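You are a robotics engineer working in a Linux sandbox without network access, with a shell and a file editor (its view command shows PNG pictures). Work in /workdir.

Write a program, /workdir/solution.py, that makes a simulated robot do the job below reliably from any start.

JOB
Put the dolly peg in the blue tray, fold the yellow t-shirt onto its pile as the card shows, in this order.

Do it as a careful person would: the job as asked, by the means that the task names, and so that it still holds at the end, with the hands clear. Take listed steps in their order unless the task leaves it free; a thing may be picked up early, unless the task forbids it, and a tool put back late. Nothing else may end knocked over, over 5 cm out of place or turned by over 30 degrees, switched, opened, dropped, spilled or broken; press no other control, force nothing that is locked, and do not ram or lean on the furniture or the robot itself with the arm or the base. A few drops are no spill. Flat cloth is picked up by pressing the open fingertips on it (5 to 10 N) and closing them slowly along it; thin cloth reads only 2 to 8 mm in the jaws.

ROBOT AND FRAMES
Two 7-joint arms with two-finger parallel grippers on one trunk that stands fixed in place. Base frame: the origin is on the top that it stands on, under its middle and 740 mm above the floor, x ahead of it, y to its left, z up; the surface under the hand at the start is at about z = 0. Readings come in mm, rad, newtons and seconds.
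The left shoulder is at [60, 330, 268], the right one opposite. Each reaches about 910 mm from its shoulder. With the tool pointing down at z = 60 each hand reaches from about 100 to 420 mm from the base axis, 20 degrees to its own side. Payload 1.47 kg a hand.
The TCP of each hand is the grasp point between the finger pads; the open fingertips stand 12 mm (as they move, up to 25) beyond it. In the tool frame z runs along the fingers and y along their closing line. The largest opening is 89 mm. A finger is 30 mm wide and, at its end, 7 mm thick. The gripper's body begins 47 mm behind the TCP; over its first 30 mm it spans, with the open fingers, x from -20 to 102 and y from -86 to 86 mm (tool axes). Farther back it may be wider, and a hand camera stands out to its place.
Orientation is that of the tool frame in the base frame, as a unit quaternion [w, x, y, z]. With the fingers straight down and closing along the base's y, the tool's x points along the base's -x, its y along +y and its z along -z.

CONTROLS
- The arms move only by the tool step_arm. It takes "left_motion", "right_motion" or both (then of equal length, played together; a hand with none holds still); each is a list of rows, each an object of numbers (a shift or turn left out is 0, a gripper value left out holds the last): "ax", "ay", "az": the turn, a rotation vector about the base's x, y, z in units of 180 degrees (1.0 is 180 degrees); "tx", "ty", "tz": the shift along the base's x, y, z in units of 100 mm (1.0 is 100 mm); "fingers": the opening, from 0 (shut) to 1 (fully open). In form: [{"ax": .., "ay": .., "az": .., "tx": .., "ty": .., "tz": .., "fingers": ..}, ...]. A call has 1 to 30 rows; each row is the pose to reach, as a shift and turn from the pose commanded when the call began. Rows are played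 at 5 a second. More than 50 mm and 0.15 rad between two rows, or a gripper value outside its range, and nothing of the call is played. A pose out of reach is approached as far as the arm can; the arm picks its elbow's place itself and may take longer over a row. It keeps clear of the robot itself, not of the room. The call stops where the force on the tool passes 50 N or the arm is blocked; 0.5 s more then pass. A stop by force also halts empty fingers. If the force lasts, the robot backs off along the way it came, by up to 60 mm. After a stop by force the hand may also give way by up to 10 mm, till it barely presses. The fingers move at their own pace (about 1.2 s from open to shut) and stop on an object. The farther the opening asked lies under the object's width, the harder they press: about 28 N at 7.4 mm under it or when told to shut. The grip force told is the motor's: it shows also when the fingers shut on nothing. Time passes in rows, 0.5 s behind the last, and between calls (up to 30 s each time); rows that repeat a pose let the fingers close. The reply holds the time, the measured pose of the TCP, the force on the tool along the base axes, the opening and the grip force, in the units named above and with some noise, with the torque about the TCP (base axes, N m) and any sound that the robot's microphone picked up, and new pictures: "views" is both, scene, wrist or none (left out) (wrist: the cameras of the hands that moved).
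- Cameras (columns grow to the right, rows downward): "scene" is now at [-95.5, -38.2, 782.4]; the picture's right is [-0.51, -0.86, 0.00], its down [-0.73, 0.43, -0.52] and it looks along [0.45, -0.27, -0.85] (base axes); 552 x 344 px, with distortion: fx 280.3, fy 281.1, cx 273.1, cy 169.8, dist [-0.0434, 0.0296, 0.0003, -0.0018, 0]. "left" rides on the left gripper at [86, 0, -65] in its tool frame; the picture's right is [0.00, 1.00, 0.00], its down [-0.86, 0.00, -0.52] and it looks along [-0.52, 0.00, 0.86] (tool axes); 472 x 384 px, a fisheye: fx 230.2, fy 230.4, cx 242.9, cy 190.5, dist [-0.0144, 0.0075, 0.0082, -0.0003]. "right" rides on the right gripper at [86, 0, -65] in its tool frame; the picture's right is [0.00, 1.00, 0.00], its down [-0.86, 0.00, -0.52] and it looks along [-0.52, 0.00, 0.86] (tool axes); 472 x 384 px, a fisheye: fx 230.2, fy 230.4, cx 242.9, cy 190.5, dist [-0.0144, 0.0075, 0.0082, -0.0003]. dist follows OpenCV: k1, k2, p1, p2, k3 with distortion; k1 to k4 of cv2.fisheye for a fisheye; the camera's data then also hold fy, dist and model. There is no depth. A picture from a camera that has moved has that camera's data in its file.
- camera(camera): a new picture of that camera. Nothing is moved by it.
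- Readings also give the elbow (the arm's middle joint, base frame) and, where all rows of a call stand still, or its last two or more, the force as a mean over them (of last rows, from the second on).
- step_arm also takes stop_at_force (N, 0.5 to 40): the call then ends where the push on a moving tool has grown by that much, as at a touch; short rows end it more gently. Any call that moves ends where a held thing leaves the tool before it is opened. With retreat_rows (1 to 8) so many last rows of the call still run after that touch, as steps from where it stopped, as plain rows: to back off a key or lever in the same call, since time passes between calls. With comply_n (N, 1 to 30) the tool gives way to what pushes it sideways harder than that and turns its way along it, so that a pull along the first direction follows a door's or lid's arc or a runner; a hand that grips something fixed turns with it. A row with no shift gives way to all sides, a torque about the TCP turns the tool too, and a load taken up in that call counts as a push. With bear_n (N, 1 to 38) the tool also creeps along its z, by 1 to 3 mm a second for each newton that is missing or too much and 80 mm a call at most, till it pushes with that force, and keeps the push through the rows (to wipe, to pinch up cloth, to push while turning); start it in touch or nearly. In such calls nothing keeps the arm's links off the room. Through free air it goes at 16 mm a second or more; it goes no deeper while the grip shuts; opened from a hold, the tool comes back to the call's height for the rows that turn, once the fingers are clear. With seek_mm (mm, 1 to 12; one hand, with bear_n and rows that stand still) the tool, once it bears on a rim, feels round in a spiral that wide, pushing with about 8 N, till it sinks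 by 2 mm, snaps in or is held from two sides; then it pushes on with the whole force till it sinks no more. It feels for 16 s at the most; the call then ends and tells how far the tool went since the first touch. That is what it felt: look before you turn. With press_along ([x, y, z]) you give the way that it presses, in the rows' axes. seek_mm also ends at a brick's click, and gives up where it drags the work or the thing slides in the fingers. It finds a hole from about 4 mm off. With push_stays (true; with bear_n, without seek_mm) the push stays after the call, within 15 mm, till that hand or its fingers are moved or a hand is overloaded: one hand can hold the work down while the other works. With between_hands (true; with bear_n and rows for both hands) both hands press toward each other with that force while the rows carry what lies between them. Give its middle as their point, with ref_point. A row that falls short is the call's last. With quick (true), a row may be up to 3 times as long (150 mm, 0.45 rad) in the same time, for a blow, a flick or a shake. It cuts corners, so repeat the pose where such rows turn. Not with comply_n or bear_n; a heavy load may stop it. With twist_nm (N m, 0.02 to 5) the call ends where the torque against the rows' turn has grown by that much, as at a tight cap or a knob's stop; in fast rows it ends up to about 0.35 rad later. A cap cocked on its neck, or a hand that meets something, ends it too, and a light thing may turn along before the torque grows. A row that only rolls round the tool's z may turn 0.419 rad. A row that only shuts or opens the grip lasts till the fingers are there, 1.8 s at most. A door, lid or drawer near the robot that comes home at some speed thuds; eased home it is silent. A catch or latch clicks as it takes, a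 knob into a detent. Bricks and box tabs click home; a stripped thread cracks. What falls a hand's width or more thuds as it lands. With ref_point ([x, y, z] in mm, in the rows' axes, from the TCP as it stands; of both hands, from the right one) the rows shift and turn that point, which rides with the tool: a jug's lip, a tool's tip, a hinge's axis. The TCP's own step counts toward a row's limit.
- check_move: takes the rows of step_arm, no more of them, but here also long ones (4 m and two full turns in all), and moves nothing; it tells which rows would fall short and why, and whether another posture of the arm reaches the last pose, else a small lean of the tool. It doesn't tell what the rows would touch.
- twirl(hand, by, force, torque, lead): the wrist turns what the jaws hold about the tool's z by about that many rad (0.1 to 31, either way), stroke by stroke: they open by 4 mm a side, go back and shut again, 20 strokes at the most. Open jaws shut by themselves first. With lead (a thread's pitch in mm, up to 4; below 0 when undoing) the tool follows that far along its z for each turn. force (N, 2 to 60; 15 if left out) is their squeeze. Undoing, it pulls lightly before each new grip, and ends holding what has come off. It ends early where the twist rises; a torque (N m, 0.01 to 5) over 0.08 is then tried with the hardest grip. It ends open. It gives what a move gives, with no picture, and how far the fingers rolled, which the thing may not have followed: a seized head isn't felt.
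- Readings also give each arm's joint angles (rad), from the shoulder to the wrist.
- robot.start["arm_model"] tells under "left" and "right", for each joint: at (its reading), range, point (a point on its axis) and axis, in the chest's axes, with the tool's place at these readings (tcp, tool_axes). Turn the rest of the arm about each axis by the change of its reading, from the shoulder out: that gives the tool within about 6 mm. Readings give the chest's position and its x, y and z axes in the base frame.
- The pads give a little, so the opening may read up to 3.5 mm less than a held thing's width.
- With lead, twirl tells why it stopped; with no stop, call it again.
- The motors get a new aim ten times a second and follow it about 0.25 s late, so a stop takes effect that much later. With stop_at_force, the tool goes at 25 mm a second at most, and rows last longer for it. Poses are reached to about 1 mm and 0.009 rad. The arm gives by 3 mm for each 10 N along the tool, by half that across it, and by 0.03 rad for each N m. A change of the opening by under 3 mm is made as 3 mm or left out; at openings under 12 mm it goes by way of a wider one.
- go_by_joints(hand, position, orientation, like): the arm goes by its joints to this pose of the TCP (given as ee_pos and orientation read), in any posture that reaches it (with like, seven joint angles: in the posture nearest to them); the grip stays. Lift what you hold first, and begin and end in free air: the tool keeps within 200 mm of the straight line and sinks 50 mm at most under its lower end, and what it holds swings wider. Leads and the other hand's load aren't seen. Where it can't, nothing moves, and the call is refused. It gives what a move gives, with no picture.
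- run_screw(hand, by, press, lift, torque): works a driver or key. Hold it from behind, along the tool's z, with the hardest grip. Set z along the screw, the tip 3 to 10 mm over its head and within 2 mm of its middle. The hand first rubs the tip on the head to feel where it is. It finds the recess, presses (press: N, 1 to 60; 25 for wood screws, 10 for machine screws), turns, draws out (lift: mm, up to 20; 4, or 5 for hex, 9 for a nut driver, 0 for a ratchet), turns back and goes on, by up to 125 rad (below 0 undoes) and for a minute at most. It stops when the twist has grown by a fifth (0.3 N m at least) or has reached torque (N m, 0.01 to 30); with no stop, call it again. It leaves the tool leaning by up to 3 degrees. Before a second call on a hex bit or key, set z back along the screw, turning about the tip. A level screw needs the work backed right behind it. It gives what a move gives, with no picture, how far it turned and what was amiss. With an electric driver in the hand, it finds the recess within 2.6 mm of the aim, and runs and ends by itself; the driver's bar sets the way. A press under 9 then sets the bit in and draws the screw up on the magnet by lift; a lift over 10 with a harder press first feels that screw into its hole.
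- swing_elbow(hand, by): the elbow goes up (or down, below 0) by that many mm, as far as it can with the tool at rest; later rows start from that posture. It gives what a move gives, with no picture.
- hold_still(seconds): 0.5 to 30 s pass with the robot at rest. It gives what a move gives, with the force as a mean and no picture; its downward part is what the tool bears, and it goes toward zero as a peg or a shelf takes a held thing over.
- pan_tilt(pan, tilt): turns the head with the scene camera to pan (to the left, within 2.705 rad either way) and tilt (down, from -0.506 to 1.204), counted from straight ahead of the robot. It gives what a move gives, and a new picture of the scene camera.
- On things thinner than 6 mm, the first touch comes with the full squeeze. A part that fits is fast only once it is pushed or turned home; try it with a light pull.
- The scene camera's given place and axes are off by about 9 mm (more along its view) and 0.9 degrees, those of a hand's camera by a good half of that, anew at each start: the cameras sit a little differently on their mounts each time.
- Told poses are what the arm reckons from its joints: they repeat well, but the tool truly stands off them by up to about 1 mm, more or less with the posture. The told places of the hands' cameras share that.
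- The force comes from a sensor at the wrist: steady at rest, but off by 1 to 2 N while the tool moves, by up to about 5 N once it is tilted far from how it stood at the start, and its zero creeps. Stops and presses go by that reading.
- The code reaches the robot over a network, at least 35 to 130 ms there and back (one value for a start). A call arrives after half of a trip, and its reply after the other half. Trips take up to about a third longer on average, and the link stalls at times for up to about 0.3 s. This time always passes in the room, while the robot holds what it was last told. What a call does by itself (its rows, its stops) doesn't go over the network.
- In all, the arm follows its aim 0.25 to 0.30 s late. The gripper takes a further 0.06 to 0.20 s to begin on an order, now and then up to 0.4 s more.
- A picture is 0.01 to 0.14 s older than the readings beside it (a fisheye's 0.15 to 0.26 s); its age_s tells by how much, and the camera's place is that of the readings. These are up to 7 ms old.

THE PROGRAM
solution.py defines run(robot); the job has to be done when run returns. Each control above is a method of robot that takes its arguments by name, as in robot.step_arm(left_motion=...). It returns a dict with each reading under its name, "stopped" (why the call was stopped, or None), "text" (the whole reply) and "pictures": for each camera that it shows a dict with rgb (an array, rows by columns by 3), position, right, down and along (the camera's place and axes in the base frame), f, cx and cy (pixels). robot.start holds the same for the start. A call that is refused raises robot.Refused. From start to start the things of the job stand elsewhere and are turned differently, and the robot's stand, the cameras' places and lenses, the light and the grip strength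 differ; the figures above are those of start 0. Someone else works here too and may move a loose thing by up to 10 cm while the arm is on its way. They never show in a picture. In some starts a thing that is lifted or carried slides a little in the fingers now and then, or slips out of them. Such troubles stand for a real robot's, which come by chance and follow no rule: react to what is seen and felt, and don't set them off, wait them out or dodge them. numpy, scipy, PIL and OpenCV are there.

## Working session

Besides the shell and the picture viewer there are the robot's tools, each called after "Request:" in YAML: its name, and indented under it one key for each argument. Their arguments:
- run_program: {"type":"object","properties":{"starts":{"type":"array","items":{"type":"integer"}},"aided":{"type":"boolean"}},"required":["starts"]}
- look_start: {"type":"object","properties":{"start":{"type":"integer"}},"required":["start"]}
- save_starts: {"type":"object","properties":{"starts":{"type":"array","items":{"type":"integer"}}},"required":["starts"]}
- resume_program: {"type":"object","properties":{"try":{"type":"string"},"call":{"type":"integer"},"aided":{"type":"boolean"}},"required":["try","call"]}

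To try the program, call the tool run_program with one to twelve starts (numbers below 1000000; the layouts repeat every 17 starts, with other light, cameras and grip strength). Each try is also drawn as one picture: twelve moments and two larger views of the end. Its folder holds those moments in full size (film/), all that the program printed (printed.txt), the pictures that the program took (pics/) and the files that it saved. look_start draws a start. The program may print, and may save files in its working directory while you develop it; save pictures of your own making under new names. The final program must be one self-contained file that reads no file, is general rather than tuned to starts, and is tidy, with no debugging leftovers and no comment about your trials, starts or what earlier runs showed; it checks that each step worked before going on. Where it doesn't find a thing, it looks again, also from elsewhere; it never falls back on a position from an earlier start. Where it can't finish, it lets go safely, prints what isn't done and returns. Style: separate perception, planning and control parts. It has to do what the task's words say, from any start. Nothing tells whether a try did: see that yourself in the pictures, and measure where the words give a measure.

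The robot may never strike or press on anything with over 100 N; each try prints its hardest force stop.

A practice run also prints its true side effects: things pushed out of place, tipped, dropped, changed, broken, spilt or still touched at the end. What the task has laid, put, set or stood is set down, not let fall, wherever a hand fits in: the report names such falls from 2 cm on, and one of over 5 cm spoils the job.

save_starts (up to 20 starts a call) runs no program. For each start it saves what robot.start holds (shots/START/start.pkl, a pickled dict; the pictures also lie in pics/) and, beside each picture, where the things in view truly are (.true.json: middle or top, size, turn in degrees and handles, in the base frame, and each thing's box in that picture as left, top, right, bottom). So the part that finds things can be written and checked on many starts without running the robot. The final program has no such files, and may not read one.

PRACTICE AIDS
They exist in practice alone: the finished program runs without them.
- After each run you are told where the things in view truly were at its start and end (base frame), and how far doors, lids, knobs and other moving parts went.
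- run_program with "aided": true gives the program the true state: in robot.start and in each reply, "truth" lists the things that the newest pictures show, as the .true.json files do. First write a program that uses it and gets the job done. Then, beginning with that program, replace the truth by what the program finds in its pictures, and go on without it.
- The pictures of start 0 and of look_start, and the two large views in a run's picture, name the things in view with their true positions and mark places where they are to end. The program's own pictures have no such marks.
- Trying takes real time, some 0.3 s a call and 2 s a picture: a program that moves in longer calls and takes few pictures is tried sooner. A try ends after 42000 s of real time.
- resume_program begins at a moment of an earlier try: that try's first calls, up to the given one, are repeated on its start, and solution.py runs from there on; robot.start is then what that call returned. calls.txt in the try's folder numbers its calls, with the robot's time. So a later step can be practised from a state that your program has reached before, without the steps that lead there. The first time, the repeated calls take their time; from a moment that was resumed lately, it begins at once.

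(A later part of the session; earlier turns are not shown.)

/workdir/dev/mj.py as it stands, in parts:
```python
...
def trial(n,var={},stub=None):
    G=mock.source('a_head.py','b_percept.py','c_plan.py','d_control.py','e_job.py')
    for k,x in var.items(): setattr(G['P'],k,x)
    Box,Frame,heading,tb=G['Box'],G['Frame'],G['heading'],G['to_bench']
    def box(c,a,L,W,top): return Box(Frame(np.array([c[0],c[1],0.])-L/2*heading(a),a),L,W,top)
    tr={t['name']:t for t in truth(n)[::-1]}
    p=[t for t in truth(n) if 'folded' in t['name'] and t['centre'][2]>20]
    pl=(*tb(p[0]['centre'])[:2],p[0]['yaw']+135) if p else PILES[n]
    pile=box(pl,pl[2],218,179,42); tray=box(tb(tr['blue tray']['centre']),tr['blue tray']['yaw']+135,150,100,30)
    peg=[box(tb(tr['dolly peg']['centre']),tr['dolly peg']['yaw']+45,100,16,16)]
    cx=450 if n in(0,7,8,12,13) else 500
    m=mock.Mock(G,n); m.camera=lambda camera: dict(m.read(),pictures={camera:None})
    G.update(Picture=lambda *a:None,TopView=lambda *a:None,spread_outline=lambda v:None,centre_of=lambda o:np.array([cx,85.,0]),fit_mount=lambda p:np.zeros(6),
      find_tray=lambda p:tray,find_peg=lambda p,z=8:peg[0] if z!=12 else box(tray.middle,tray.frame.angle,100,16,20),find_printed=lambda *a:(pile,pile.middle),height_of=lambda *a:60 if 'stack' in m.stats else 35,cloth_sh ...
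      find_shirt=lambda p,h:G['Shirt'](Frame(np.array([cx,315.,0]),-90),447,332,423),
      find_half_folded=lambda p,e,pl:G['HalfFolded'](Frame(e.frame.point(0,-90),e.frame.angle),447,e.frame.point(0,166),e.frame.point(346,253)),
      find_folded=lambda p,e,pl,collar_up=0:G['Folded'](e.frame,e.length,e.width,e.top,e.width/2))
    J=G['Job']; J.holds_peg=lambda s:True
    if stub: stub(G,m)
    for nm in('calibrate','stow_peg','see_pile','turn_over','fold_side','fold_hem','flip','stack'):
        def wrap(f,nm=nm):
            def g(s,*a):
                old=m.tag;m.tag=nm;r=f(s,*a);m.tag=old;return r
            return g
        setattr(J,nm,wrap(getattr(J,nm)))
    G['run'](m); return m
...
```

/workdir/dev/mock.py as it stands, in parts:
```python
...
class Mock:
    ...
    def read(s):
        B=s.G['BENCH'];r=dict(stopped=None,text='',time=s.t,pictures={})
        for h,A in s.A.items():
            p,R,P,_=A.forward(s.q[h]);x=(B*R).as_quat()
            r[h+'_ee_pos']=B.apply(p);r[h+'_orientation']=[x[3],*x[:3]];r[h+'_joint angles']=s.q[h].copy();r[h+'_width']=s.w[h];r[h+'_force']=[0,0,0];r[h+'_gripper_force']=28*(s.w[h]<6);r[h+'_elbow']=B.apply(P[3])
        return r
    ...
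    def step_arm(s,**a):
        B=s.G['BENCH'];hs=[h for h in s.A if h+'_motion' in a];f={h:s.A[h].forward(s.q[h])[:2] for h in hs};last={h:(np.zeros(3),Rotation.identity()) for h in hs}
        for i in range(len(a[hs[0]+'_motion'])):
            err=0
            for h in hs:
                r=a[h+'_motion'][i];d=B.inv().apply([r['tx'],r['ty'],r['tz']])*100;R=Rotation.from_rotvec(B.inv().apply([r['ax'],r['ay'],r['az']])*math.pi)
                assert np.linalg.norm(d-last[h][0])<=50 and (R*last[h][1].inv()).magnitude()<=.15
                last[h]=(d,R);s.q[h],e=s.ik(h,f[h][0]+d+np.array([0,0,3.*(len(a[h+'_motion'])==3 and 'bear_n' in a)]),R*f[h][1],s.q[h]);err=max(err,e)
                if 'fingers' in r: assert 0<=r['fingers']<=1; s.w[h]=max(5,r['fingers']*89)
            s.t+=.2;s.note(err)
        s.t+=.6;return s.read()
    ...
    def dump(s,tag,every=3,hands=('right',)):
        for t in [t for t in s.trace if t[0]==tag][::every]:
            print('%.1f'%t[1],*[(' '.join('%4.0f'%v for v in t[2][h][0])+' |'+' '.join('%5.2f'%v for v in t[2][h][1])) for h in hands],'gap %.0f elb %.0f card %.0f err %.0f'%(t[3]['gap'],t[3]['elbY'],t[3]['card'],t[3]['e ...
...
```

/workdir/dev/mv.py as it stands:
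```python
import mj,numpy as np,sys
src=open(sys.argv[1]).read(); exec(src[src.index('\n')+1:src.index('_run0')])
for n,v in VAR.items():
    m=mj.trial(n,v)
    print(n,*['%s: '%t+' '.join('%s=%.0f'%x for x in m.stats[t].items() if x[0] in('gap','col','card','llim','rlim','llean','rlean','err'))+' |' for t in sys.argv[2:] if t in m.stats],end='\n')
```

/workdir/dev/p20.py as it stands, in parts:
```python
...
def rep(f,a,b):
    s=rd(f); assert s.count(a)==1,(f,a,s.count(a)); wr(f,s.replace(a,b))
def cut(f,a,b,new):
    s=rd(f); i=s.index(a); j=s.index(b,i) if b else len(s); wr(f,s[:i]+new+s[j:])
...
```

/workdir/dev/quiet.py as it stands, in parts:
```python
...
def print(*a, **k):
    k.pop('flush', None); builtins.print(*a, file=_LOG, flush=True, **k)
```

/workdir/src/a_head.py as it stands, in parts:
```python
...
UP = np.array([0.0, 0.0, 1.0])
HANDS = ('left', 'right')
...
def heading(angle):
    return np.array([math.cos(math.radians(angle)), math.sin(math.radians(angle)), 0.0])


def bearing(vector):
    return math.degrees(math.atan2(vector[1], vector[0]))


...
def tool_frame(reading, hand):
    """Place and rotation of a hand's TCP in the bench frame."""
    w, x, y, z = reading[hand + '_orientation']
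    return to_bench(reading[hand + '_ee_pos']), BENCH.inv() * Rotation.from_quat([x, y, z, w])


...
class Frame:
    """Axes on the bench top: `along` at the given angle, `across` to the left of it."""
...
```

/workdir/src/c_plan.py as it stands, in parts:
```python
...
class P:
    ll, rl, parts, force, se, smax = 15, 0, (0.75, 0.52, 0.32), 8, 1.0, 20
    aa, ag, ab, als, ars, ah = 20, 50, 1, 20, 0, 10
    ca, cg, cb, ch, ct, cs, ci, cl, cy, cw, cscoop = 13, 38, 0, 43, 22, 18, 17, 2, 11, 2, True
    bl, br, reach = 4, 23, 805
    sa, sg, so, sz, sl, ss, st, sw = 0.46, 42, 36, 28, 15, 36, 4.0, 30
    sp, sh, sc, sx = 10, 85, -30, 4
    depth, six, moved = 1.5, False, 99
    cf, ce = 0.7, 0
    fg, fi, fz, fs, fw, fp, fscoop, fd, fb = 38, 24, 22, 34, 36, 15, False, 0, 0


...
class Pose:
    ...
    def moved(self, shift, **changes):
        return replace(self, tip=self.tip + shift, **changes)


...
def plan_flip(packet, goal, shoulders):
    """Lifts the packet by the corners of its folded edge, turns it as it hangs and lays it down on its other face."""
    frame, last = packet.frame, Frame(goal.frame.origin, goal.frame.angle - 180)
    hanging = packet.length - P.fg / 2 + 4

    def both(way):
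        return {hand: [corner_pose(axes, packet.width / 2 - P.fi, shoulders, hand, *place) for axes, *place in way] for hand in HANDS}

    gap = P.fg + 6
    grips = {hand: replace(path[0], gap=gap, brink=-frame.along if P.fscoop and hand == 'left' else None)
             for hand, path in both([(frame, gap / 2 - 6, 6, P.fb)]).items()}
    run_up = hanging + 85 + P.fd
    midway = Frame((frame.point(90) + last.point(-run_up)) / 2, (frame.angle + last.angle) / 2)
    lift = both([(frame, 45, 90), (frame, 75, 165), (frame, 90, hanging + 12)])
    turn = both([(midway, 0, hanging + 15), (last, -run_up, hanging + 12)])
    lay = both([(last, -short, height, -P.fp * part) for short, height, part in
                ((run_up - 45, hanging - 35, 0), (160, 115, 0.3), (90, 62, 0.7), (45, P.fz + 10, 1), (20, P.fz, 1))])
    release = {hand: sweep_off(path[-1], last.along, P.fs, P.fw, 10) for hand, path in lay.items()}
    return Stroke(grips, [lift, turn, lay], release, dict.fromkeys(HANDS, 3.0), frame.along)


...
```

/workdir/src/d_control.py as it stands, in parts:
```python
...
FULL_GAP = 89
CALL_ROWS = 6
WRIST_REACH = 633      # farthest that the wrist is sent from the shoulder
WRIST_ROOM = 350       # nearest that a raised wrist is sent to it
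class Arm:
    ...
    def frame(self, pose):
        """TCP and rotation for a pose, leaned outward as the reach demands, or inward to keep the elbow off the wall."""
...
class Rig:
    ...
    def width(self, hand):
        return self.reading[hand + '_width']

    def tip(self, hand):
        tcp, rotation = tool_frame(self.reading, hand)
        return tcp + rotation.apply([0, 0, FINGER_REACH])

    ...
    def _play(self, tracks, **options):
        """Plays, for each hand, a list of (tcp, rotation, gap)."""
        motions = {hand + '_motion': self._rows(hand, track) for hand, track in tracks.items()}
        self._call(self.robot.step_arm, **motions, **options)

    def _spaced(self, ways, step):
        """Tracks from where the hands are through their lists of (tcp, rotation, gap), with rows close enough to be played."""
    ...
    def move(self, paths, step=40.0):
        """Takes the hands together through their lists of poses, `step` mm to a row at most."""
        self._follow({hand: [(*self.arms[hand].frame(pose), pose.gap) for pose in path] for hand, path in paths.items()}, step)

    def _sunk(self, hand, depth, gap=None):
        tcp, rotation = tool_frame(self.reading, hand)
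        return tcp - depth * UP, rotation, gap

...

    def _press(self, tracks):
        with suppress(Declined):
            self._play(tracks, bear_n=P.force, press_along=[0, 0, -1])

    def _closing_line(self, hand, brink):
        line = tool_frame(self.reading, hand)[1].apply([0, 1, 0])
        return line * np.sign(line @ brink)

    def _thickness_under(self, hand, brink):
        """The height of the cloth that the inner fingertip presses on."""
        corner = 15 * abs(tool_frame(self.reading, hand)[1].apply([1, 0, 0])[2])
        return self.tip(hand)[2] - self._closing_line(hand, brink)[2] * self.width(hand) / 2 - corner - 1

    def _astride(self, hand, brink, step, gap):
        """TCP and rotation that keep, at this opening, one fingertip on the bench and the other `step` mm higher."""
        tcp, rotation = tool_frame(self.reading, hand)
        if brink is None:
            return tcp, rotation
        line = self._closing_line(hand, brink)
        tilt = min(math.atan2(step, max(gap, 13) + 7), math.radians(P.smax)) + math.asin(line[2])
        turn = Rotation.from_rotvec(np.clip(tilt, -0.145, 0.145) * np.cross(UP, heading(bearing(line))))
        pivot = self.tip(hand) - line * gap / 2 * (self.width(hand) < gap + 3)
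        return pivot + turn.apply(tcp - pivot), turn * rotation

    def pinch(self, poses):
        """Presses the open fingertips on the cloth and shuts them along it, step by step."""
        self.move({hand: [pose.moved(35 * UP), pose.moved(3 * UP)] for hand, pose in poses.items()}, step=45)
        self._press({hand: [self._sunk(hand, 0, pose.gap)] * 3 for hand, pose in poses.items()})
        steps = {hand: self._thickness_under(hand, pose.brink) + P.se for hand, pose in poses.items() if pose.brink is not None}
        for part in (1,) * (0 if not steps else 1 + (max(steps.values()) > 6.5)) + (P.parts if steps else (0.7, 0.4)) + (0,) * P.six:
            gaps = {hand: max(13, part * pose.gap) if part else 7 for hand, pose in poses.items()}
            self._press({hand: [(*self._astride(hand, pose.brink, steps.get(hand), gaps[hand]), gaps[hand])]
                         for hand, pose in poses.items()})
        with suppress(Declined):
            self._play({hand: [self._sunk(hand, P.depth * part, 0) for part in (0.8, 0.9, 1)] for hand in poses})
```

View /workdir/dev/m1.png

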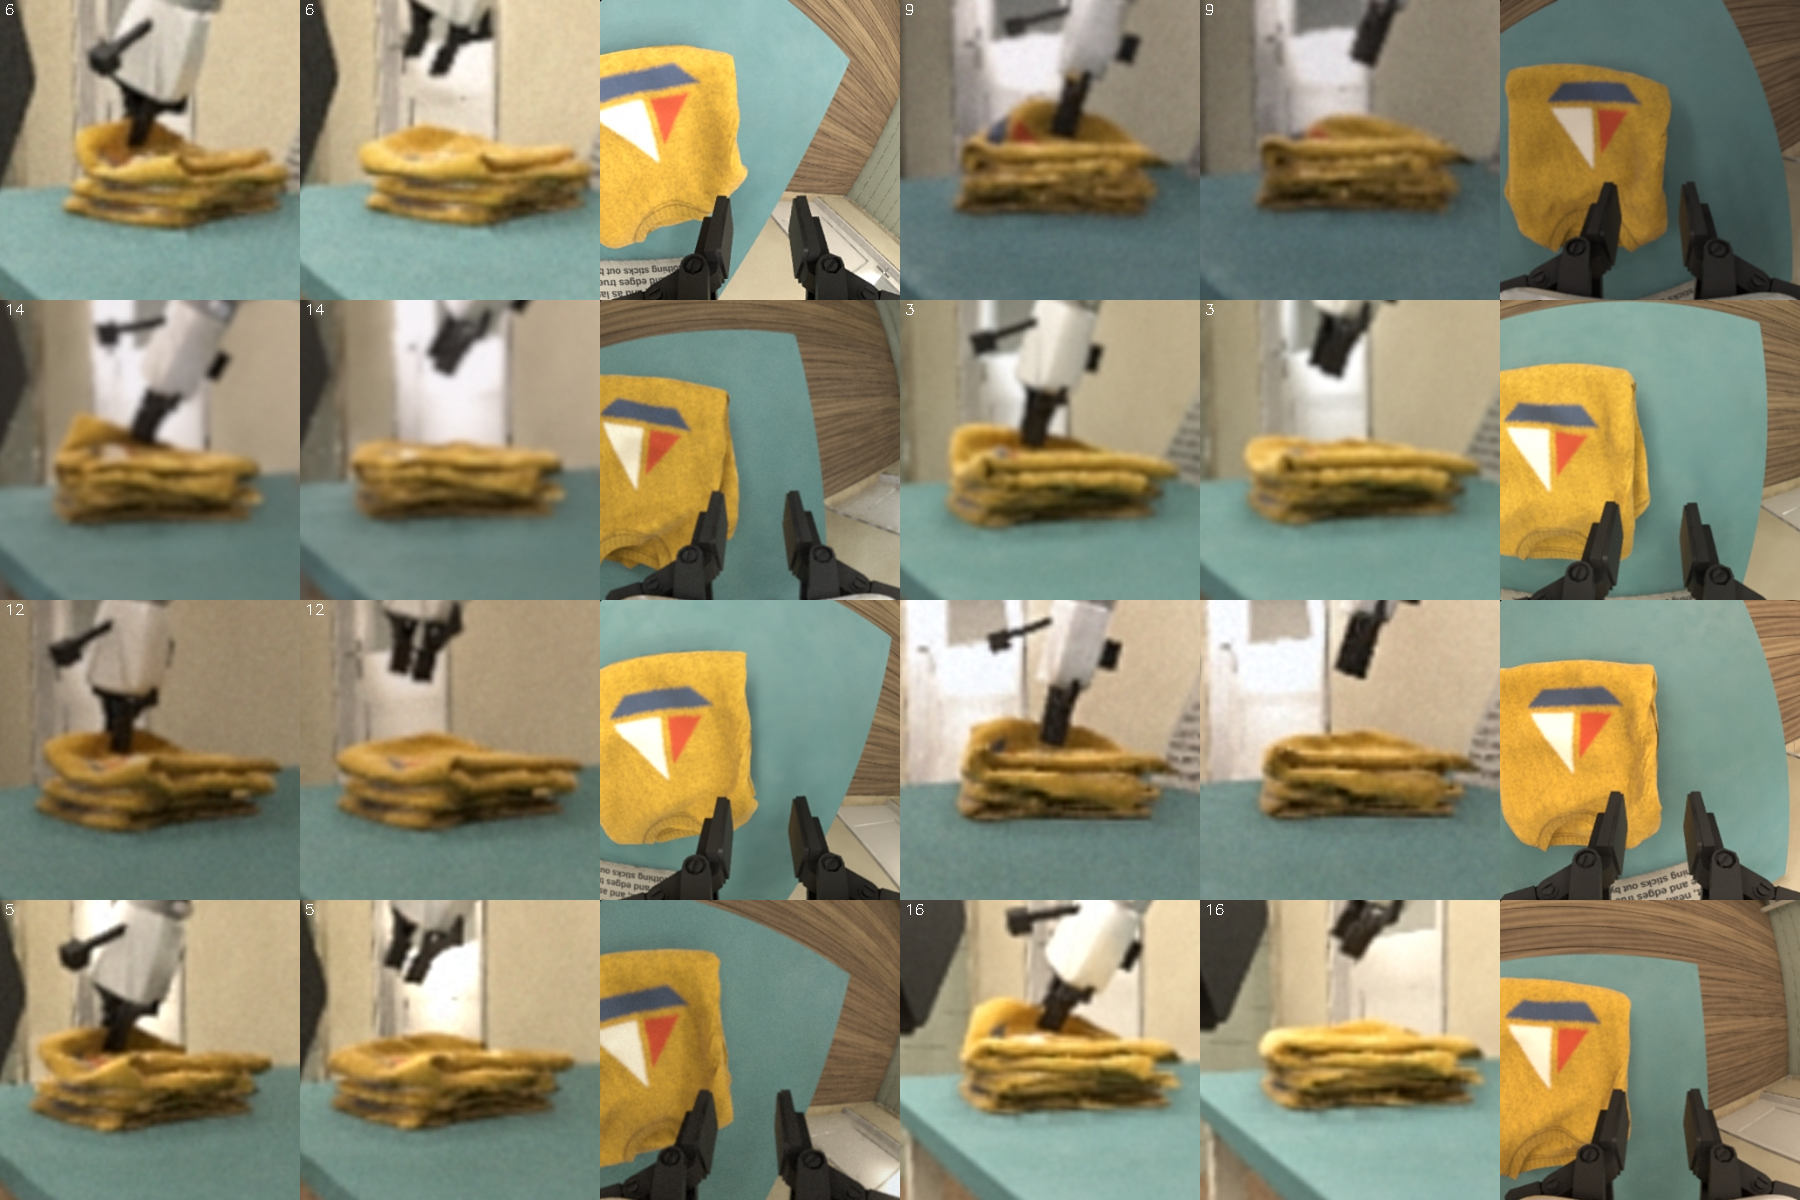

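```bash
cd /workdir/dev; export PYTHONPATH=.:$PYTHONPATH; for s in 6 9 12 15 3; do echo "-- $s"; awk '/^== post/,0' ../runs/021_start$s/log.txt | grep -v "torque\|pic " | sed -e 's/l \[.*| r/r/; s/q7.*//' | cut -c1-160 | head -24; done; awk '/^== stack/,/^== see_stacked/' ../runs/021_start9/log.txt | grep -v "pic \|truth" | sed -e 's/l \[.*| r/r/; s/torque l.* r /torque r/' | cut -c1-160
```

```text
-- 6
== post
  jump #191 t=268.9 real=9262 r [945  35 164] F[0 0 0] w88.8 
  step #192 t=271.5 real=9268 r [945  34 163] F[0 0 0] w20.0 
  step #193 t=272.6 real=9275 r [945  35  83] F[1 0 1] w20.0 
  bear #194 t=274.0 real=9287 r [945  35  76] F[0 0 0] w20.0 
  bear #195 t=275.4 real=9300 r [946  35  71] F[0 0 0] w20.0 
  bear #196 t=276.8 real=9321 r [928  26  66] F[0 0 0] w20.0 
  step #197 t=278.1 real=9335 r [927  25 151] F[0 0 0] w20.0 
  jump #198 t=280.8 real=9339 r [928  76 277] F[ 0 -1  0] w20.0 
  step #199 t=282.6 real=9343 r [929  77 277] F[ 1 -1  0] w88.4 
      truth [[1022, 75, 43], [948, -4, 47], [1025, 105, 62], [968, 43, 55], [1023, 23, 44]] top 95.0
  jump #202 t=286.2 real=9349 r [927 173 173] F[1 0 0] w88.4 
  step #203 t=287.0 real=9352 r [927 173 173] F[0 0 0] w88.4 
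  step #204 t=288.3 real=9355 r [927 173  91] F[0 0 0] w88.4 
  bear #205 t=289.7 real=9359 r [928 173  74] F[0 0 0] w88.4 
  bear #206 t=291.1 real=9375 r [928 173  58] F[0 0 1] w88.4 
  step #207 t=293.0 real=9388 r [928 173 141] F[1 0 0] w88.4 
  jump #208 t=296.3 real=9393 r [929  77 277] F[ 0 -1  0] w88.4 
      truth [[1022, 75, 43], [948, -4, 47], [1025, 105, 62], [968, 43, 55], [1023, 23, 44]] top 94.0
-- 9
== post
  jump #190 t=252.9 real=8438 r [884  81 163] F[0 0 0] w88.4 
  step #191 t=254.7 real=8442 r [884  81 162] F[1 0 0] w20.0 
  step #192 t=256.0 real=8444 r [883  82  83] F[0 0 0] w20.0 
  bear #193 t=257.3 real=8463 r [883  82  78] F[0 0 0] w20.0 
  bear #194 t=258.7 real=8499 r [883  82  73] F[0 0 0] w20.0 
  bear #195 t=260.0 real=8553 r [866  90  68] F[0 0 0] w20.0 
  step #196 t=261.9 real=8600 r [865  90 152] F[0 0 0] w20.0 
  jump #197 t=263.5 real=8605 r [905  80 277] F[0 0 0] w20.0 
  step #198 t=266.0 real=8610 r [905  80 277] F[0 0 1] w88.7 
      truth [[960, -4, 51], [855, 67, 46], [986, 59, 50], [900, 78, 61], [912, -3, 43]] top 94.0
  jump #201 t=268.8 real=8618 r [982 180 180] F[0 0 1] w88.7 
  step #202 t=269.7 real=8621 r [982 180 180] F[0 0 0] w88.7 
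  step #203 t=270.6 real=8623 r [983 180  99] F[0 0 1] w88.7 
  bear #204 t=272.0 real=8627 r [983 180  82] F[0 0 0] w88.7 
  bear #205 t=273.3 real=8700 r [983 180  65] F[0 0 1] w88.7 
  step #206 t=274.6 real=8763 r [983 180 151] F[0 0 1] w88.7 
  jump #207 t=276.4 real=8768 r [905  81 277] F[0 0 1] w88.7 
      truth [[960, -4, 51], [855, 67, 46], [986, 59, 50], [900, 78, 61], [912, -3, 43]] top 94.0
-- 12
== post
  jump #189 t=278.0 real=9254 r [853  46 161] F[0 0 0] w88.8 
  step #190 t=279.9 real=9257 r [853  46 161] F[0 0 0] w19.7 
  step #191 t=281.0 real=9259 r [853  46  82] F[0 0 0] w19.7 
  bear #192 t=282.5 real=9261 r [853  46  76] F[0 0 0] w19.7 
  bear #193 t=283.9 real=9268 r [853  46  71] F[0 0 0] w19.7 
  bear #194 t=285.3 real=9285 r [833  42  66] F[0 0 0] w19.7 
  step #195 t=286.6 real=9300 r [833  41 151] F[0 0 0] w19.7 
  jump #196 t=288.9 real=9306 r [853  76 278] F[0 0 0] w19.7 
  step #197 t=290.8 real=9309 r [852  76 277] F[0 1 0] w88.8 
      truth [[956, 35, 44], [808, -4, 42], [928, 69, 49], [863, 36, 53], [914, -12, 43]] top 87.0
  jump #200 t=295.0 real=9316 r [874 183 165] F[0 0 0] w88.8 
  step #201 t=295.8 real=9318 r [874 183 165] F[0 0 0] w88.8 
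  step #202 t=297.8 real=9322 r [874 183  82] F[0 0 0] w88.8 
  bear #203 t=299.2 real=9324 r [874 183  65] F[0 0 0] w88.8 
  bear #204 t=300.6 real=9337 r [874 183  49] F[0 0 0] w88.8 
  step #205 t=301.9 real=9351 r [874 183 133] F[ 0  0 -1] w88.8 
  jump #206 t=304.8 real=9356 r [852  76 278] F[ 0  0 -1] w88.8 
      truth [[956, 35, 44], [808, -4, 42], [928, 69, 49], [863, 36, 53], [914, -12, 43]] top 87.0
-- 15
== post
  jump #194 t=269.1 real=9150 r [875  35 162] F[0 1 0] w88.3 
  step #195 t=270.9 real=9153 r [875  35 162] F[0 0 0] w19.6 
  step #196 t=271.9 real=9155 r [875  36  83] F[0 0 1] w19.6 
  bear #197 t=273.4 real=9158 r [875  36  77] F[0 0 0] w19.6 
  bear #198 t=274.8 real=9166 r [875  36  73] F[0 0 0] w19.6 
  bear #199 t=276.2 real=9189 r [856  43  68] F[1 0 0] w19.6 
  step #200 t=277.5 real=9208 r [856  43 153] F[1 0 0] w19.6 
  jump #201 t=279.3 real=9212 r [894  40 277] F[1 0 1] w19.6 
  step #202 t=281.1 real=9215 r [894  40 277] F[1 0 0] w88.8 
      truth [[967, -44, 43], [810, 33, 34], [955, 15, 47], [886, 19, 59], [888, -44, 43]] top 83.0
  jump #205 t=284.2 real=9223 r [967 140 176] F[1 0 0] w88.8 
  step #206 t=285.0 real=9225 r [967 140 176] F[1 0 0] w88.8 
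  step #207 t=286.9 real=9229 r [968 141  95] F[0 1 0] w88.8 
  bear #208 t=288.4 real=9231 r [967 141  79] F[1 0 0] w88.8 
  bear #209 t=289.8 real=9247 r [967 141  63] F[1 0 0] w88.8 
  step #210 t=291.0 real=9261 r [967 140 146] F[ 1  0 -1] w88.8 
  jump #211 t=293.6 real=9267 r [894  40 277] F[1 0 0] w88.8 
      truth [[967, -44, 43], [810, 33, 34], [955, 15, 47], [886, 19, 59], [888, -44, 43]] top 83.0
-- 3
== post
  jump #188 t=274.4 real=8991 r [895 140 164] F[0 0 0] w88.3 
  step #189 t=275.3 real=8993 r [895 140 164] F[0 0 0] w88.3 
  step #190 t=277.2 real=8998 r [896 140  83] F[-1  0  0] w88.3 
  bear #191 t=278.7 real=9003 r [896 140  72] F[-1 -1  1] w88.3 
  bear #192 t=280.2 real=9015 r [896 140  60] F[0 0 0] w88.3 
  bear #193 t=281.6 real=9066 r [884 141  48] F[-1  0  1] w88.3 
  step #194 t=282.9 real=9095 r [884 141 131] F[-1 -1  0] w88.3 
  jump #195 t=284.8 real=9099 r [875 107 278] F[-1  0  0] w88.3 
      truth [[972, 58, 43], [805, 75, 44], [943, 90, 48], [857, 86, 52], [883, 16, 43]] top 80.0
== stack Box(F(607,312 a249.3) mid [567. 206.] L225 W194 top14) flank 97
  jump #153 t=221.7 real=6998 r [640 179 116] F[0 0 0] w88.7 q7=-0.42 eY-99
    cloth_shift -> 4.648600101470947
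  step #156 t=224.7 real=7040 r [641 179   9] F[0 1 3] w48.1 q7=-0.44 eY-64
  bear #159 t=225.9 real=7095 r [642 179   8] F[-1  1  8] w48.4 q7=-0.45 eY-64
       torque r[ 25. -14.  -3.] tilt -0.5 z 7.5
  bear #160 t=226.8 real=7124 r [642 179   4] F[-1  1  6] w48.4 q7=-0.58 eY-68
       torque r[19. -6.  1.] tilt -7.8 z 3.9
  bear #161 t=227.6 real=7146 r [642 179   4] F[-1  0  7] w48.4 q7=-0.58 eY-68
       torque r[ 22. -10.  -1.] tilt -7.8 z 3.6
  bear #162 t=228.9 real=7184 r [641 181   5] F[-1  2  8] w37.3 q7=-0.61 eY-69
       torque r[22. -3.  2.] tilt -10.1 z 4.9
  bear #163 t=230.1 real=7219 r [642 181   5] F[-1  1  9] w24.5 q7=-0.66 eY-71
       torque r[23. -6.  3.] tilt -13.3 z 5.2
  bear #164 t=231.4 real=7302 r [642 181   6] F[-1  0  8] w15.1 q7=-0.73 eY-75
       torque r[ 7. -4.  2.] tilt -18.6 z 5.7
  step #165 t=233.0 real=7532 r [642 181   6] F[-1  2 14] w10.1 q7=-0.74 eY-76
  step #166 t=234.3 real=7657 r [640 176  21] F[0 0 0] w8.5 q7=-0.41 eY-69
    HELD stack {'right': 8.5}
  step #169 t=236.0 real=7777 r [729 177  90] F[0 0 0] w8.5 q7=-0.87 eY-71
  step #170 t=237.6 real=7881 r [851 136 138] F[ 0  0 -1] w8.5 q7=-0.72 eY-72
  step #173 t=239.2 real=8045 r [947  94 124] F[ 0  0 -1] w8.5 q7=-0.86 eY-96
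  step #176 t=240.6 real=8222 r [1000   70   73] F[0 0 0] w8.5 q7=-1.00 eY-112
  step #179 t=242.2 real=8365 r [1020   61   77] F[0 0 0] w36.4 q7=-1.04 eY-117
  step #180 t=243.7 real=8411 r [1014   65  157] F[0 0 0] w36.4 q7=-1.00 eY-119
== see_stacked Box(F(990,198 a-113.9) mid [946.  98.] L219 W180 top40)
```

```bash
cd /workdir/dev; export PYTHONPATH=.:$PYTHONPATH; mkdir -p old021; cp ../src/*.py old021/; cat > p24.py <<'E'
from p20 import *
cut('d_control.py','    def _press(self, tracks):',None,'''    def _press(self, tracks):
        with suppress(Declined):
            self._play(tracks, bear_n=PRESS, press_along=[0, 0, -1])

    def _closing_line(self, hand, brink):
        line = tool_frame(self.reading, hand)[1].apply([0, 1, 0])
        return line * np.sign(line @ brink)

    def _thickness_under(self, hand, brink):
        """The height of the cloth that the inner fingertip presses on."""
        corner = 15 * abs(tool_frame(self.reading, hand)[1].apply([1, 0, 0])[2])
        return self.tip(hand)[2] - self._closing_line(hand, brink)[2] * self.width(hand) / 2 - corner

    def _astride(self, hand, brink, step, gap):
        """TCP and rotation that keep, at this opening, one fingertip on the bench and the other `step` mm higher."""
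        tcp, rotation = tool_frame(self.reading, hand)
        if brink is None:
            return tcp, rotation
        line = self._closing_line(hand, brink)
        tilt = min(math.atan2(step, gap + 7), STEEPEST_SCOOP) + math.asin(line[2])
        turn = Rotation.from_rotvec(tilt * np.cross(UP, heading(bearing(line))))
        pivot = self.tip(hand) - line * gap / 2 * (self.width(hand) < gap + 2)
        return pivot + turn.apply(tcp - pivot), turn * rotation

    def _closing_row(self, hand, brink, step, gap):
        """A row that shuts the jaws to this opening and keeps their press, though the fingers reach farther as they shut."""
        tcp, rotation = self._astride(hand, brink, step, gap)
        farther = 13 * (self.width(hand) ** 2 - gap ** 2) / FULL_GAP ** 2
        too_deep = np.clip((self.reading[hand + '_force'][2] - PRESS) / 4, -1.5, 1.5)
        return tcp + (P.ff * farther + too_deep) * UP, rotation, gap

    def pinch(self, poses):
        """Presses the open fingertips on the cloth and shuts them along it, step by step."""
        self.move({hand: [pose.moved(35 * UP), pose.moved(3 * UP)] for hand, pose in poses.items()}, step=45)
        self._press({hand: [self._sunk(hand, 0, pose.gap)] * 3 for hand, pose in poses.items()})
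        if min(self.reading[hand + '_force'][2] for hand in poses) < PRESS / 2:
            self._press({hand: [self._sunk(hand, 0)] * 2 for hand in poses})
        steps = {hand: self._thickness_under(hand, pose.brink) for hand, pose in poses.items() if pose.brink is not None}
        if steps:
            self._press(self._spaced({hand: [(*self._astride(hand, pose.brink, steps.get(hand), pose.gap), None)]
                                      for hand, pose in poses.items()}, 10))
        calls = math.ceil(max(pose.gap - NEARLY_SHUT for pose in poses.values()) / 15)
        for parts in np.linspace(1, 0, 2 * calls + 1)[1:].reshape(-1, 2):
            with suppress(Declined):
                self._play({hand: [self._closing_row(hand, pose.brink, steps.get(hand), NEARLY_SHUT + part * (pose.gap - NEARLY_SHUT))
                                   for part in parts] for hand, pose in poses.items()})
        with suppress(Declined):
            self._play({hand: [self._sunk(hand, depth, 0) for depth in (1.1, 1.3, 1.5)] for hand in poses})
''')
rep('d_control.py','CALL_ROWS = 6\n','''NEARLY_SHUT = 14       # the opening from which a pinch is shut in one go
PRESS = 8              # newtons with which the fingertips bear on the cloth
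STEEPEST_SCOOP = math.radians(20)
CALL_ROWS = 4
''')
rep('c_plan.py',"    ll, rl, parts, force, se, smax = 15, 0, (0.75, 0.52, 0.32), 8, 1.0, 20\n","    ll, ff = 15, 0.8\n")
rep('c_plan.py',"    depth, six, moved = 1.5, False, 99\n","    moved = 35\n")
rep('c_plan.py',"aa, ag, ab, als, ars, ah = 20, 50, 1, 20, 0, 10","aa, ag, ab, als, ars, ah = 20, 50, 1, 20, -3, 10")
rep('c_plan.py',"= 13, 38, 0, 43, 22, 18, 17, 2, 11, 2, True","= 13, 38, 0, 43, 22, 18, 18, -4, 9, 2, True")
rep('c_plan.py',"bl, br, reach = 4, 23, 805","bl, br, reach = -22, 15, 805")
rep('c_plan.py',"= 0.46, 42, 36, 28, 15, 36, 4.0, 30","= 0.48, 30, 25, 22, 15, 36, 5.0, 34")
rep('c_plan.py',"= 38, 24, 22, 34, 36, 15, False, 0, 0","= 38, 22, 22, 34, 36, 15, HANDS, 0, 0")
rep('c_plan.py',"if P.fscoop and hand == 'left' else None","if hand in P.fscoop else None")
E
python p24.py; sed -i "s/3.\*(len(a\[h+'_motion'\])==3 and 'bear_n' in a)/(5. if s.tag in('flip','stack') else 2.)*(len(a[h+'_motion'])==3 and 'bear_n' in a)/; s/r\[h+'_force'\]=\[0,0,0\]/r[h+'_force']=[0,0,8]/" mock.py
grep -n "find_folded=" mj.py | cut -c1-80; python mj.py 0 4 10 16; cp -r ../src /tmp/src_new; cp old021/*.py ../src/; sed -i 's/,0,8\]/,0,8]/' mock.py; python mj.py 0 4 10 16; cp /tmp/src_new/*.py ../src/; rm -r /tmp/src_new
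```

```text
21:      find_folded=lambda p,e,pl,collar_up=0:G['Folded'](e.frame,e.length,e.wi
calibrate  gap=253(0) elbY=-254(0) col=198(10) card=10(16) llim=98(0) llean=-0(16) rlim=55(0) rlean=-2(0) err=-0(0) t=14(0)
stow_peg   gap=160(0) elbY=-247(16) col=190(16) card=119(10) llim=112(0) llean=-0(4) rlim=35(16) rlean=-13(16) err=-0(4) t=45(16)
see_pile   gap=87(0) elbY=-227(16) col=247(16) card=76(10) llim=112(0) llean=-0(4) rlim=79(4) rlean=-38(16) err=-0(16) t=212(16)
           gap=253(0) elbY=-208(0) col=258(0) card=113(10) llim=112(0) llean=-0(4) rlim=64(0) rlean=-24(16) err=-0(16) t=184(16)
turn_over  gap=179(10) elbY=-223(0) col=160(0) card=25(10) llim=86(10) llean=-23(4) rlim=30(0) rlean=-28(10) err=-0(0) t=87(16)
fold_side  gap=92(10) elbY=-194(0) col=92(4) card=56(10) llim=112(0) llean=-20(0) rlim=47(0) rlean=-12(0) err=-0(10) t=112(16)
fold_hem   gap=44(0) elbY=-222(4) col=132(0) card=87(0) llim=89(0) llean=-30(10) rlim=19(0) rlean=-22(0) err=-0(16) t=141(16)
flip       gap=56(16) elbY=-226(10) col=118(4) card=126(10) llim=28(16) llean=-25(10) rlim=0(0) rlean=-21(10) err=-92(10) t=175(16)
stack      gap=331(10) elbY=-129(10) col=338(0) card=44(10) llim=112(0) llean=-0(4) rlim=84(16) rlean=-46(16) err=-0(0) t=208(16)
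calibrate  gap=253(0) elbY=-254(0) col=198(10) card=10(16) llim=98(0) llean=-0(16) rlim=55(0) rlean=-2(0) err=-0(0) t=14(0)
stow_peg   gap=160(0) elbY=-247(16) col=190(16) card=119(10) llim=112(0) llean=-0(4) rlim=35(16) rlean=-13(16) err=-0(4) t=44(16)
see_pile   gap=87(0) elbY=-227(16) col=247(16) card=78(10) llim=112(0) llean=-0(4) rlim=79(4) rlean=-35(16) err=-0(16) t=201(16)
           gap=253(0) elbY=-208(0) col=251(0) card=113(10) llim=112(0) llean=-0(4) rlim=67(0) rlean=-24(16) err=-0(16) t=174(16)
turn_over  gap=179(10) elbY=-223(0) col=163(0) card=24(10) llim=86(10) llean=-23(4) rlim=31(0) rlean=-28(10) err=-0(0) t=82(16)
fold_side  gap=135(10) elbY=-187(0) col=142(0) card=70(10) llim=112(0) llean=-20(10) rlim=51(0) rlean=-12(0) err=-0(10) t=107(16)
fold_hem   gap=46(0) elbY=-222(0) col=131(0) card=94(0) llim=89(0) llean=-28(4) rlim=19(0) rlean=-22(0) err=-0(4) t=135(16)
flip       gap=52(4) elbY=-288(0) col=128(0) card=132(4) llim=28(16) llean=-25(10) rlim=17(0) rlean=-15(10) err=-0(4) t=164(16)
stack      gap=330(10) elbY=-126(10) col=338(0) card=49(10) llim=112(0) llean=-0(4) rlim=88(16) rlean=-42(16) err=-0(16) t=197(16)
```

```bash
cd /workdir/dev; export PYTHONPATH=.:$PYTHONPATH; python - <<'E'
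import mj,numpy as np
np.set_printoptions(precision=2,suppress=True)
for n in (10,0):
    m=mj.trial(n); print(m.A['right'].limits.T); m.dump('flip',2)
E
grep -h -A12 "^== flip" ../runs/021_start{3,12,9}/log.txt | grep "bear\|== flip" | cut -c1-200
```

```text
[[-3.05 -2.02 -3.05 -0.05 -3.05 -1.66 -3.05]
 [ 3.05  2.06  3.05  3.16  3.05  3.11  3.05]]
149.0  483  142  186 | 0.23 -0.19  0.00  2.37  0.00  0.99  0.13 gap 317 elb -195 card 154 err -0
149.0  450  129  172 | 0.29 -0.22  0.00  2.43  0.00  1.01  1.03 gap 305 elb -203 card 154 err -0
149.0  420  114  157 | 0.34 -0.25  0.00  2.50  0.00  1.02  1.94 gap 295 elb -212 card 154 err -0
149.0  392   97  144 | 0.40 -0.29  0.00  2.57  0.00  1.04  2.85 gap 290 elb -221 card 154 err -0
151.5  392   97  144 | 0.40 -0.29  0.00  2.57  0.00  1.04  2.85 gap 223 elb -221 card 154 err -0
151.5  392   97  144 | 0.40 -0.29  0.00  2.57  0.00  1.04  2.85 gap 160 elb -221 card 154 err -0
151.5  392   97  144 | 0.40 -0.29  0.00  2.57  0.00  1.04  2.85 gap 101 elb -221 card 154 err -0
154.7  391   95  105 | 0.40 -0.26 -0.00  2.68  0.00  0.82  2.85 gap 75 elb -214 card 154 err -0
155.1  391   93   33 | 0.40 -0.09  0.00  2.83  0.00  0.40  2.85 gap 85 elb -168 card 154 err -0
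156.1  391   93   38 | 0.40 -0.12  0.00  2.83  0.00  0.42  2.85 gap 85 elb -174 card 154 err -0
157.1  389   93   41 | 0.37 -0.14  0.07  2.85 -0.19  0.41  3.05 gap 87 elb -179 card 154 err -0
157.5  385   93   36 |-0.25 -0.17  0.79  2.86 -0.40  0.38  3.05 gap 90 elb -165 card 154 err -92
158.5  383   93   37 |-0.51 -0.29  1.16  2.90 -0.29  0.32  3.05 gap 94 elb -162 card 154 err -2
159.5  383   93   38 |-0.50 -0.29  1.15  2.90 -0.28  0.33  3.05 gap 94 elb -163 card 154 err -0
160.5  383   93   37 |-0.52 -0.29  1.17  2.90 -0.29  0.32  3.05 gap 94 elb -161 card 154 err -0
161.5  385   93   41 |-0.39 -0.25  0.99  2.88 -0.17  0.37  2.96 gap 90 elb -167 card 154 err -0
161.9  389   93   50 |-0.23 -0.22  0.73  2.83  0.12  0.47  2.75 gap 86 elb -174 card 154 err -0
162.9  405   91   85 |-0.23 -0.27  0.61  2.72  0.23  0.74  2.67 gap 78 elb -184 card 154 err -0
163.3  435   84  153 |-0.28 -0.36  0.53  2.56  0.20  1.04  2.67 gap 72 elb -198 card 154 err -0
164.3  456   78  214 |-0.32 -0.44  0.46  2.44  0.19  1.22  2.67 gap 73 elb -207 card 154 err -0
165.3  471   68  237 |-0.32 -0.45  0.40  2.40  0.17  1.28  2.54 gap 71 elb -211 card 154 err -0
165.7  487   52  238 |-0.30 -0.44  0.33  2.40  0.14  1.28  2.30 gap 70 elb -214 card 154 err -0
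166.7  502   37  239 |-0.29 -0.43  0.26  2.39  0.10  1.29  2.06 gap 76 elb -216 card 154 err -0
167.1  516   26  239 |-0.27 -0.42  0.20  2.39  0.07  1.28  1.82 gap 78 elb -218 card 143 err -0
168.1  527   19  238 |-0.25 -0.42  0.14  2.40  0.05  1.25  1.59 gap 77 elb -221 card 138 err -0
168.5  538   13  236 |-0.22 -0.41  0.09  2.40  0.03  1.23  1.35 gap 83 elb -224 card 136 err -0
169.5  554   29  212 |-0.20 -0.34  0.08  2.43  0.03  1.09  1.25 gap 87 elb -215 card 148 err -0
169.9  578   71  172 |-0.19 -0.14  0.12  2.36  0.01  0.95  1.32 gap 85 elb -180 card 154 err -0
170.9  605  118  140 |-0.17  0.11  0.15  2.17 -0.05  0.94  1.41 gap 85 elb -137 card 153 err -0
171.3  629  160  105 |-0.14  0.35  0.16  1.94 -0.11  1.00  1.48 gap 85 elb -94 card 144 err -0
172.3  653  201   72 |-0.09  0.60  0.15  1.65 -0.15  1.12  1.52 gap 85 elb -51 card 137 err -0
172.7  677  243   47 |-0.04  0.83  0.14  1.32 -0.16  1.26  1.54 gap 89 elb -15 card 129 err -0
173.7  679  247   52 |-0.03  0.84  0.14  1.29 -0.16  1.28  1.54 gap 90 elb -12 card 129 err -0
174.7  684  255   52 |-0.03  0.88  0.14  1.22 -0.16  1.31  1.54 gap 91 elb -7 card 128 err -0
175.1  695  274   54 |-0.00  0.98  0.14  1.03 -0.16  1.39  1.53 gap 96 elb 6 card 126 err -0
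176.1  691  268  104 |-0.01  0.89  0.14  1.05 -0.15  1.47  1.53 gap 96 elb -3 card 129 err -0
176.9  686  259  132 |-0.02  0.82  0.15  1.10 -0.15  1.49  1.52 gap 138 elb -13 card 131 err -0
176.9  686  259  132 |-0.02  0.82  0.15  1.10 -0.15  1.49  1.52 gap 218 elb -13 card 131 err -0
176.9  686  259  132 |-0.02  0.82  0.15  1.10 -0.15  1.49  1.52 gap 306 elb -13 card 131 err -0
176.9  686  259  132 |-0.02  0.82  0.15  1.10 -0.15  1.49  1.52 gap 369 elb -13 card 131 err -0
[[-3.05 -2.02 -3.05 -0.05 -3.05 -1.66 -3.05]
 [ 3.05  2.06  3.05  3.16  3.05  3.11  3.05]]
148.4  481  131  186 | 0.22 -0.22  0.00  2.40  0.00  1.00  0.12 gap 325 elb -202 card 154 err -0
148.4  449  119  171 | 0.28 -0.25  0.00  2.45  0.00  1.02  1.03 gap 312 elb -209 card 154 err -0
148.4  419  104  157 | 0.33 -0.27  0.00  2.51  0.00  1.05  1.94 gap 300 elb -215 card 154 err -0
148.4  391   86  144 | 0.39 -0.29  0.00  2.57  0.00  1.08  2.84 gap 293 elb -223 card 154 err -0
150.9  391   86  144 | 0.39 -0.29  0.00  2.57  0.00  1.08  2.84 gap 223 elb -223 card 154 err -0
150.9  391   86  144 | 0.39 -0.29  0.00  2.57  0.00  1.08  2.84 gap 159 elb -223 card 154 err -0
150.9  391   86  144 | 0.39 -0.29  0.00  2.57  0.00  1.08  2.84 gap 95 elb -223 card 154 err -0
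154.1  390   85  106 | 0.39 -0.26 -0.00  2.68  0.00  0.88  2.84 gap 69 elb -215 card 154 err -0
154.5  389   82   33 | 0.39 -0.12 -0.00  2.85  0.00  0.42  2.84 gap 84 elb -175 card 154 err -0
155.5  389   82   38 | 0.39 -0.14 -0.00  2.85  0.00  0.45  2.84 gap 84 elb -181 card 154 err -0
156.5  387   82   41 | 0.36 -0.16  0.07  2.87 -0.18  0.43  3.05 gap 85 elb -186 card 154 err -0
156.9  383   82   36 |-0.34 -0.23  0.93  2.89 -0.22  0.38  3.05 gap 88 elb -169 card 154 err -61
157.9  381   82   37 |-0.50 -0.34  1.20  2.91 -0.11  0.36  3.05 gap 91 elb -167 card 154 err -1
158.9  381   82   38 |-0.49 -0.34  1.19  2.91 -0.10  0.36  3.05 gap 91 elb -168 card 154 err -0
159.9  381   82   37 |-0.50 -0.34  1.21  2.91 -0.11  0.36  3.05 gap 91 elb -167 card 154 err -0
160.9  383   82   41 |-0.41 -0.30  1.04  2.90 -0.02  0.40  2.95 gap 88 elb -171 card 154 err -0
161.3  387   83   50 |-0.27 -0.25  0.78  2.84  0.18  0.51  2.74 gap 83 elb -177 card 154 err -0
162.3  404   80   86 |-0.29 -0.29  0.66  2.72  0.25  0.78  2.65 gap 74 elb -183 card 154 err -0
162.7  433   74  154 |-0.34 -0.38  0.57  2.56  0.22  1.08  2.66 gap 69 elb -194 card 154 err -0
163.7  455   67  214 |-0.38 -0.45  0.50  2.44  0.20  1.26  2.65 gap 70 elb -202 card 154 err -0
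164.7  471   58  237 |-0.38 -0.46  0.44  2.39  0.18  1.32  2.52 gap 68 elb -205 card 154 err -0
165.1  489   44  238 |-0.36 -0.45  0.36  2.40  0.15  1.30  2.26 gap 68 elb -209 card 154 err -0
166.1  506   29  239 |-0.35 -0.44  0.28  2.39  0.11  1.30  2.00 gap 76 elb -211 card 148 err -0
166.5  521   20  239 |-0.32 -0.43  0.22  2.39  0.08  1.28  1.75 gap 78 elb -214 card 136 err -0
167.5  534   15  237 |-0.30 -0.42  0.17  2.40  0.06  1.24  1.52 gap 76 elb -217 card 133 err -0
167.9  547   11  236 |-0.27 -0.41  0.11  2.40  0.04  1.21  1.27 gap 82 elb -219 card 134 err -0
168.9  563   28  212 |-0.25 -0.33  0.11  2.42  0.04  1.08  1.18 gap 86 elb -209 card 148 err -0
169.3  585   72  172 |-0.24 -0.13  0.16  2.34  0.01  0.95  1.26 gap 85 elb -176 card 154 err -0
170.3  609  120  140 |-0.21  0.12  0.19  2.15 -0.06  0.95  1.36 gap 85 elb -136 card 152 err -0
170.7  631  163  105 |-0.17  0.36  0.20  1.93 -0.13  1.01  1.45 gap 85 elb -94 card 143 err -0
171.7  653  206   72 |-0.11  0.61  0.19  1.64 -0.18  1.13  1.50 gap 85 elb -52 card 136 err -0
172.1  675  249   47 |-0.05  0.84  0.18  1.31 -0.20  1.26  1.52 gap 86 elb -14 card 128 err -0
173.1  677  253   52 |-0.04  0.86  0.18  1.27 -0.20  1.29  1.52 gap 86 elb -11 card 128 err -0
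174.1  681  261   52 |-0.03  0.89  0.17  1.21 -0.20  1.31  1.52 gap 89 elb -6 card 127 err -0
174.5  691  281   54 |-0.00  1.00  0.17  1.01 -0.20  1.40  1.51 gap 93 elb 8 card 126 err -0
175.5  688  274  104 |-0.01  0.90  0.18  1.03 -0.19  1.48  1.50 gap 93 elb -1 card 129 err -0
176.3  683  265  132 |-0.02  0.83  0.18  1.08 -0.18  1.50  1.50 gap 135 elb -11 card 131 err -0
176.3  683  265  132 |-0.02  0.83  0.18  1.08 -0.18  1.50  1.50 gap 214 elb -11 card 131 err -0
176.3  683  265  132 |-0.02  0.83  0.18  1.08 -0.18  1.50  1.50 gap 302 elb -11 card 131 err -0
176.3  683  265  132 |-0.02  0.83  0.18  1.08 -0.18  1.50  1.50 gap 362 elb -11 card 131 err -0
== flip Box(F(376,137 a-9.3) mid [489. 119.] L228 W188 top14) flank 95
  bear #126 t=194.2 real=5023 l [406 204  10] F[ 0 -1  6] w44.0 q7=1.24 eY276 | r [381  66   9] F[ 0 -1  5] w43.5 q7=2.85 eY-180
  bear #127 t=195.7 real=5283 l [407 204  11] F[ 0 -1  8] w31.3 q7=1.24 eY276 | r [382  67   9] F[ 1 -2  8] w30.8 q7=2.85 eY-180
  bear #128 t=197.1 real=5556 l [408 204  11] F[ 1 -2  8] w18.4 q7=1.24 eY275 | r [382  68  10] F[-1  1  9] w18.4 q7=2.84 eY-181
== flip Box(F(376,138 a-12.1) mid [484. 115.] L220 W207 top14) flank 103
  bear #126 t=199.5 real=5952 l [410 212   9] F[ 0 -1  5] w43.9 q7=1.19 eY278 | r [376  57   8] F[ 0 -1  6] w44.4 q7=2.86 eY-179
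  bear #127 t=200.9 real=6183 l [412 212  10] F[ 0 -2  6] w30.5 q7=1.18 eY278 | r [377  58   9] F[ 1 -2  7] w31.2 q7=2.86 eY-180
  bear #128 t=202.4 real=6425 l [412 212  11] F[ 1 -2  9] w18.5 q7=1.18 eY278 | r [377  59  10] F[ 2 -2  8] w17.3 q7=2.85 eY-181
== flip Box(F(384,138 a-9.6) mid [490. 120.] L216 W192 top14) flank 96
  bear #127 t=180.6 real=4332 l [414 206   9] F[0 0 4] w44.8 q7=1.23 eY277 | r [388  65   8] F[0 0 4] w44.5 q7=2.85 eY-178
  bear #128 t=181.8 real=4535 l [415 206  10] F[ 1 -2  6] w31.7 q7=1.23 eY277 | r [388  66   9] F[ 1 -1  7] w31.1 q7=2.86 eY-179
  bear #129 t=183.5 real=4888 l [416 206  10] F[ 1 -2  8] w18.4 q7=1.23 eY277 | r [389  66   9] F[ 1 -1  8] w17.6 q7=2.85 eY-179
```

```bash
cd /workdir/dev; export PYTHONPATH=.:$PYTHONPATH; python - <<'E'
from p20 import *
rep('c_plan.py',"bl, br, reach = -22, 15, 805","bl, br, reach = -12, 17, 805")
rep('c_plan.py',"= 13, 38, 0, 43, 22, 18, 18, -4, 9, 2, True","= 13, 38, 0, 43, 22, 18, 19, -4, 9, 2, True")
rep('c_plan.py',"= 38, 22, 22, 34, 36, 15, HANDS, 0, 0","= 42, 22, 22, 34, 36, 15, (), 0, 6")
s=open('mj.py').read()
s=s.replace("find_folded=lambda p,e,pl,collar_up=0:G['Folded'](e.frame,e.length,e.width,e.top,e.width/2))","find_folded=lambda p,e,pl,collar_up=0:(lambda w:G['Folded'](Frame(e.frame.origin,e.frame.angle+(3 if e.length>300 else 0)),min(e.length,438),w,e.top,w/2))(var.get('W',167)+(0 if e.length>300 else 10)))")
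open('mj.py','w').write(s)
E
cat > /tmp/v.py <<'E'
#
VAR={0:dict(W=178,ci=17,fi=24,fb=0),7:dict(),12:dict(ll=19),10:dict(),4:dict(ll=19,W=160),13:dict(fb=5,fscoop=('left',))}
_run0
E
python mv.py /tmp/v.py fold_side fold_hem flip
```

```text
0 fold_side: gap=112 col=111 card=68 llim=112 llean=-20 rlim=48 rlean=-12 err=-0 | fold_hem: gap=46 col=131 card=87 llim=89 llean=-29 rlim=19 rlean=-22 err=-0 | flip: gap=53 col=129 card=135 llim=31 llean=-24 rlim=17 rlean=-15 err=-0 |
7 fold_side: gap=112 col=111 card=68 llim=112 llean=-20 rlim=48 rlean=-12 err=-0 | fold_hem: gap=43 col=133 card=88 llim=89 llean=-29 rlim=19 rlean=-22 err=-0 | flip: gap=49 col=114 card=82 llim=27 llean=-21 rlim=0 rlean=-15 err=-11 |
12 fold_side: gap=112 col=111 card=68 llim=112 llean=-20 rlim=48 rlean=-12 err=-0 | fold_hem: gap=56 col=133 card=88 llim=89 llean=-33 rlim=19 rlean=-22 err=-0 | flip: gap=62 col=113 card=82 llim=27 llean=-24 rlim=0 rlean=-15 err=-11 |
10 fold_side: gap=112 col=115 card=60 llim=112 llean=-20 rlim=62 rlean=-12 err=-0 | fold_hem: gap=51 col=139 card=98 llim=90 llean=-30 rlim=20 rlean=-22 err=-0 | flip: gap=59 col=137 card=137 llim=33 llean=-25 rlim=0 rlean=-15 err=-15 |
4 fold_side: gap=112 col=111 card=67 llim=112 llean=-20 rlim=50 rlean=-12 err=-0 | fold_hem: gap=56 col=134 card=90 llim=89 llean=-32 rlim=19 rlean=-22 err=-0 | flip: gap=65 col=129 card=130 llim=30 llean=-24 rlim=0 rlean=-15 err=-11 |
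13 fold_side: gap=112 col=111 card=68 llim=112 llean=-20 rlim=48 rlean=-12 err=-0 | fold_hem: gap=43 col=133 card=88 llim=89 llean=-29 rlim=19 rlean=-22 err=-0 | flip: gap=49 col=127 card=136 llim=33 llean=-25 rlim=0 rlean=-15 err=-1 |Traceback (most recent call last):
  File "<stdin>", line 5, in <module>
FileNotFoundError: [Errno 2] No such file or directory: 'mj.py'
```

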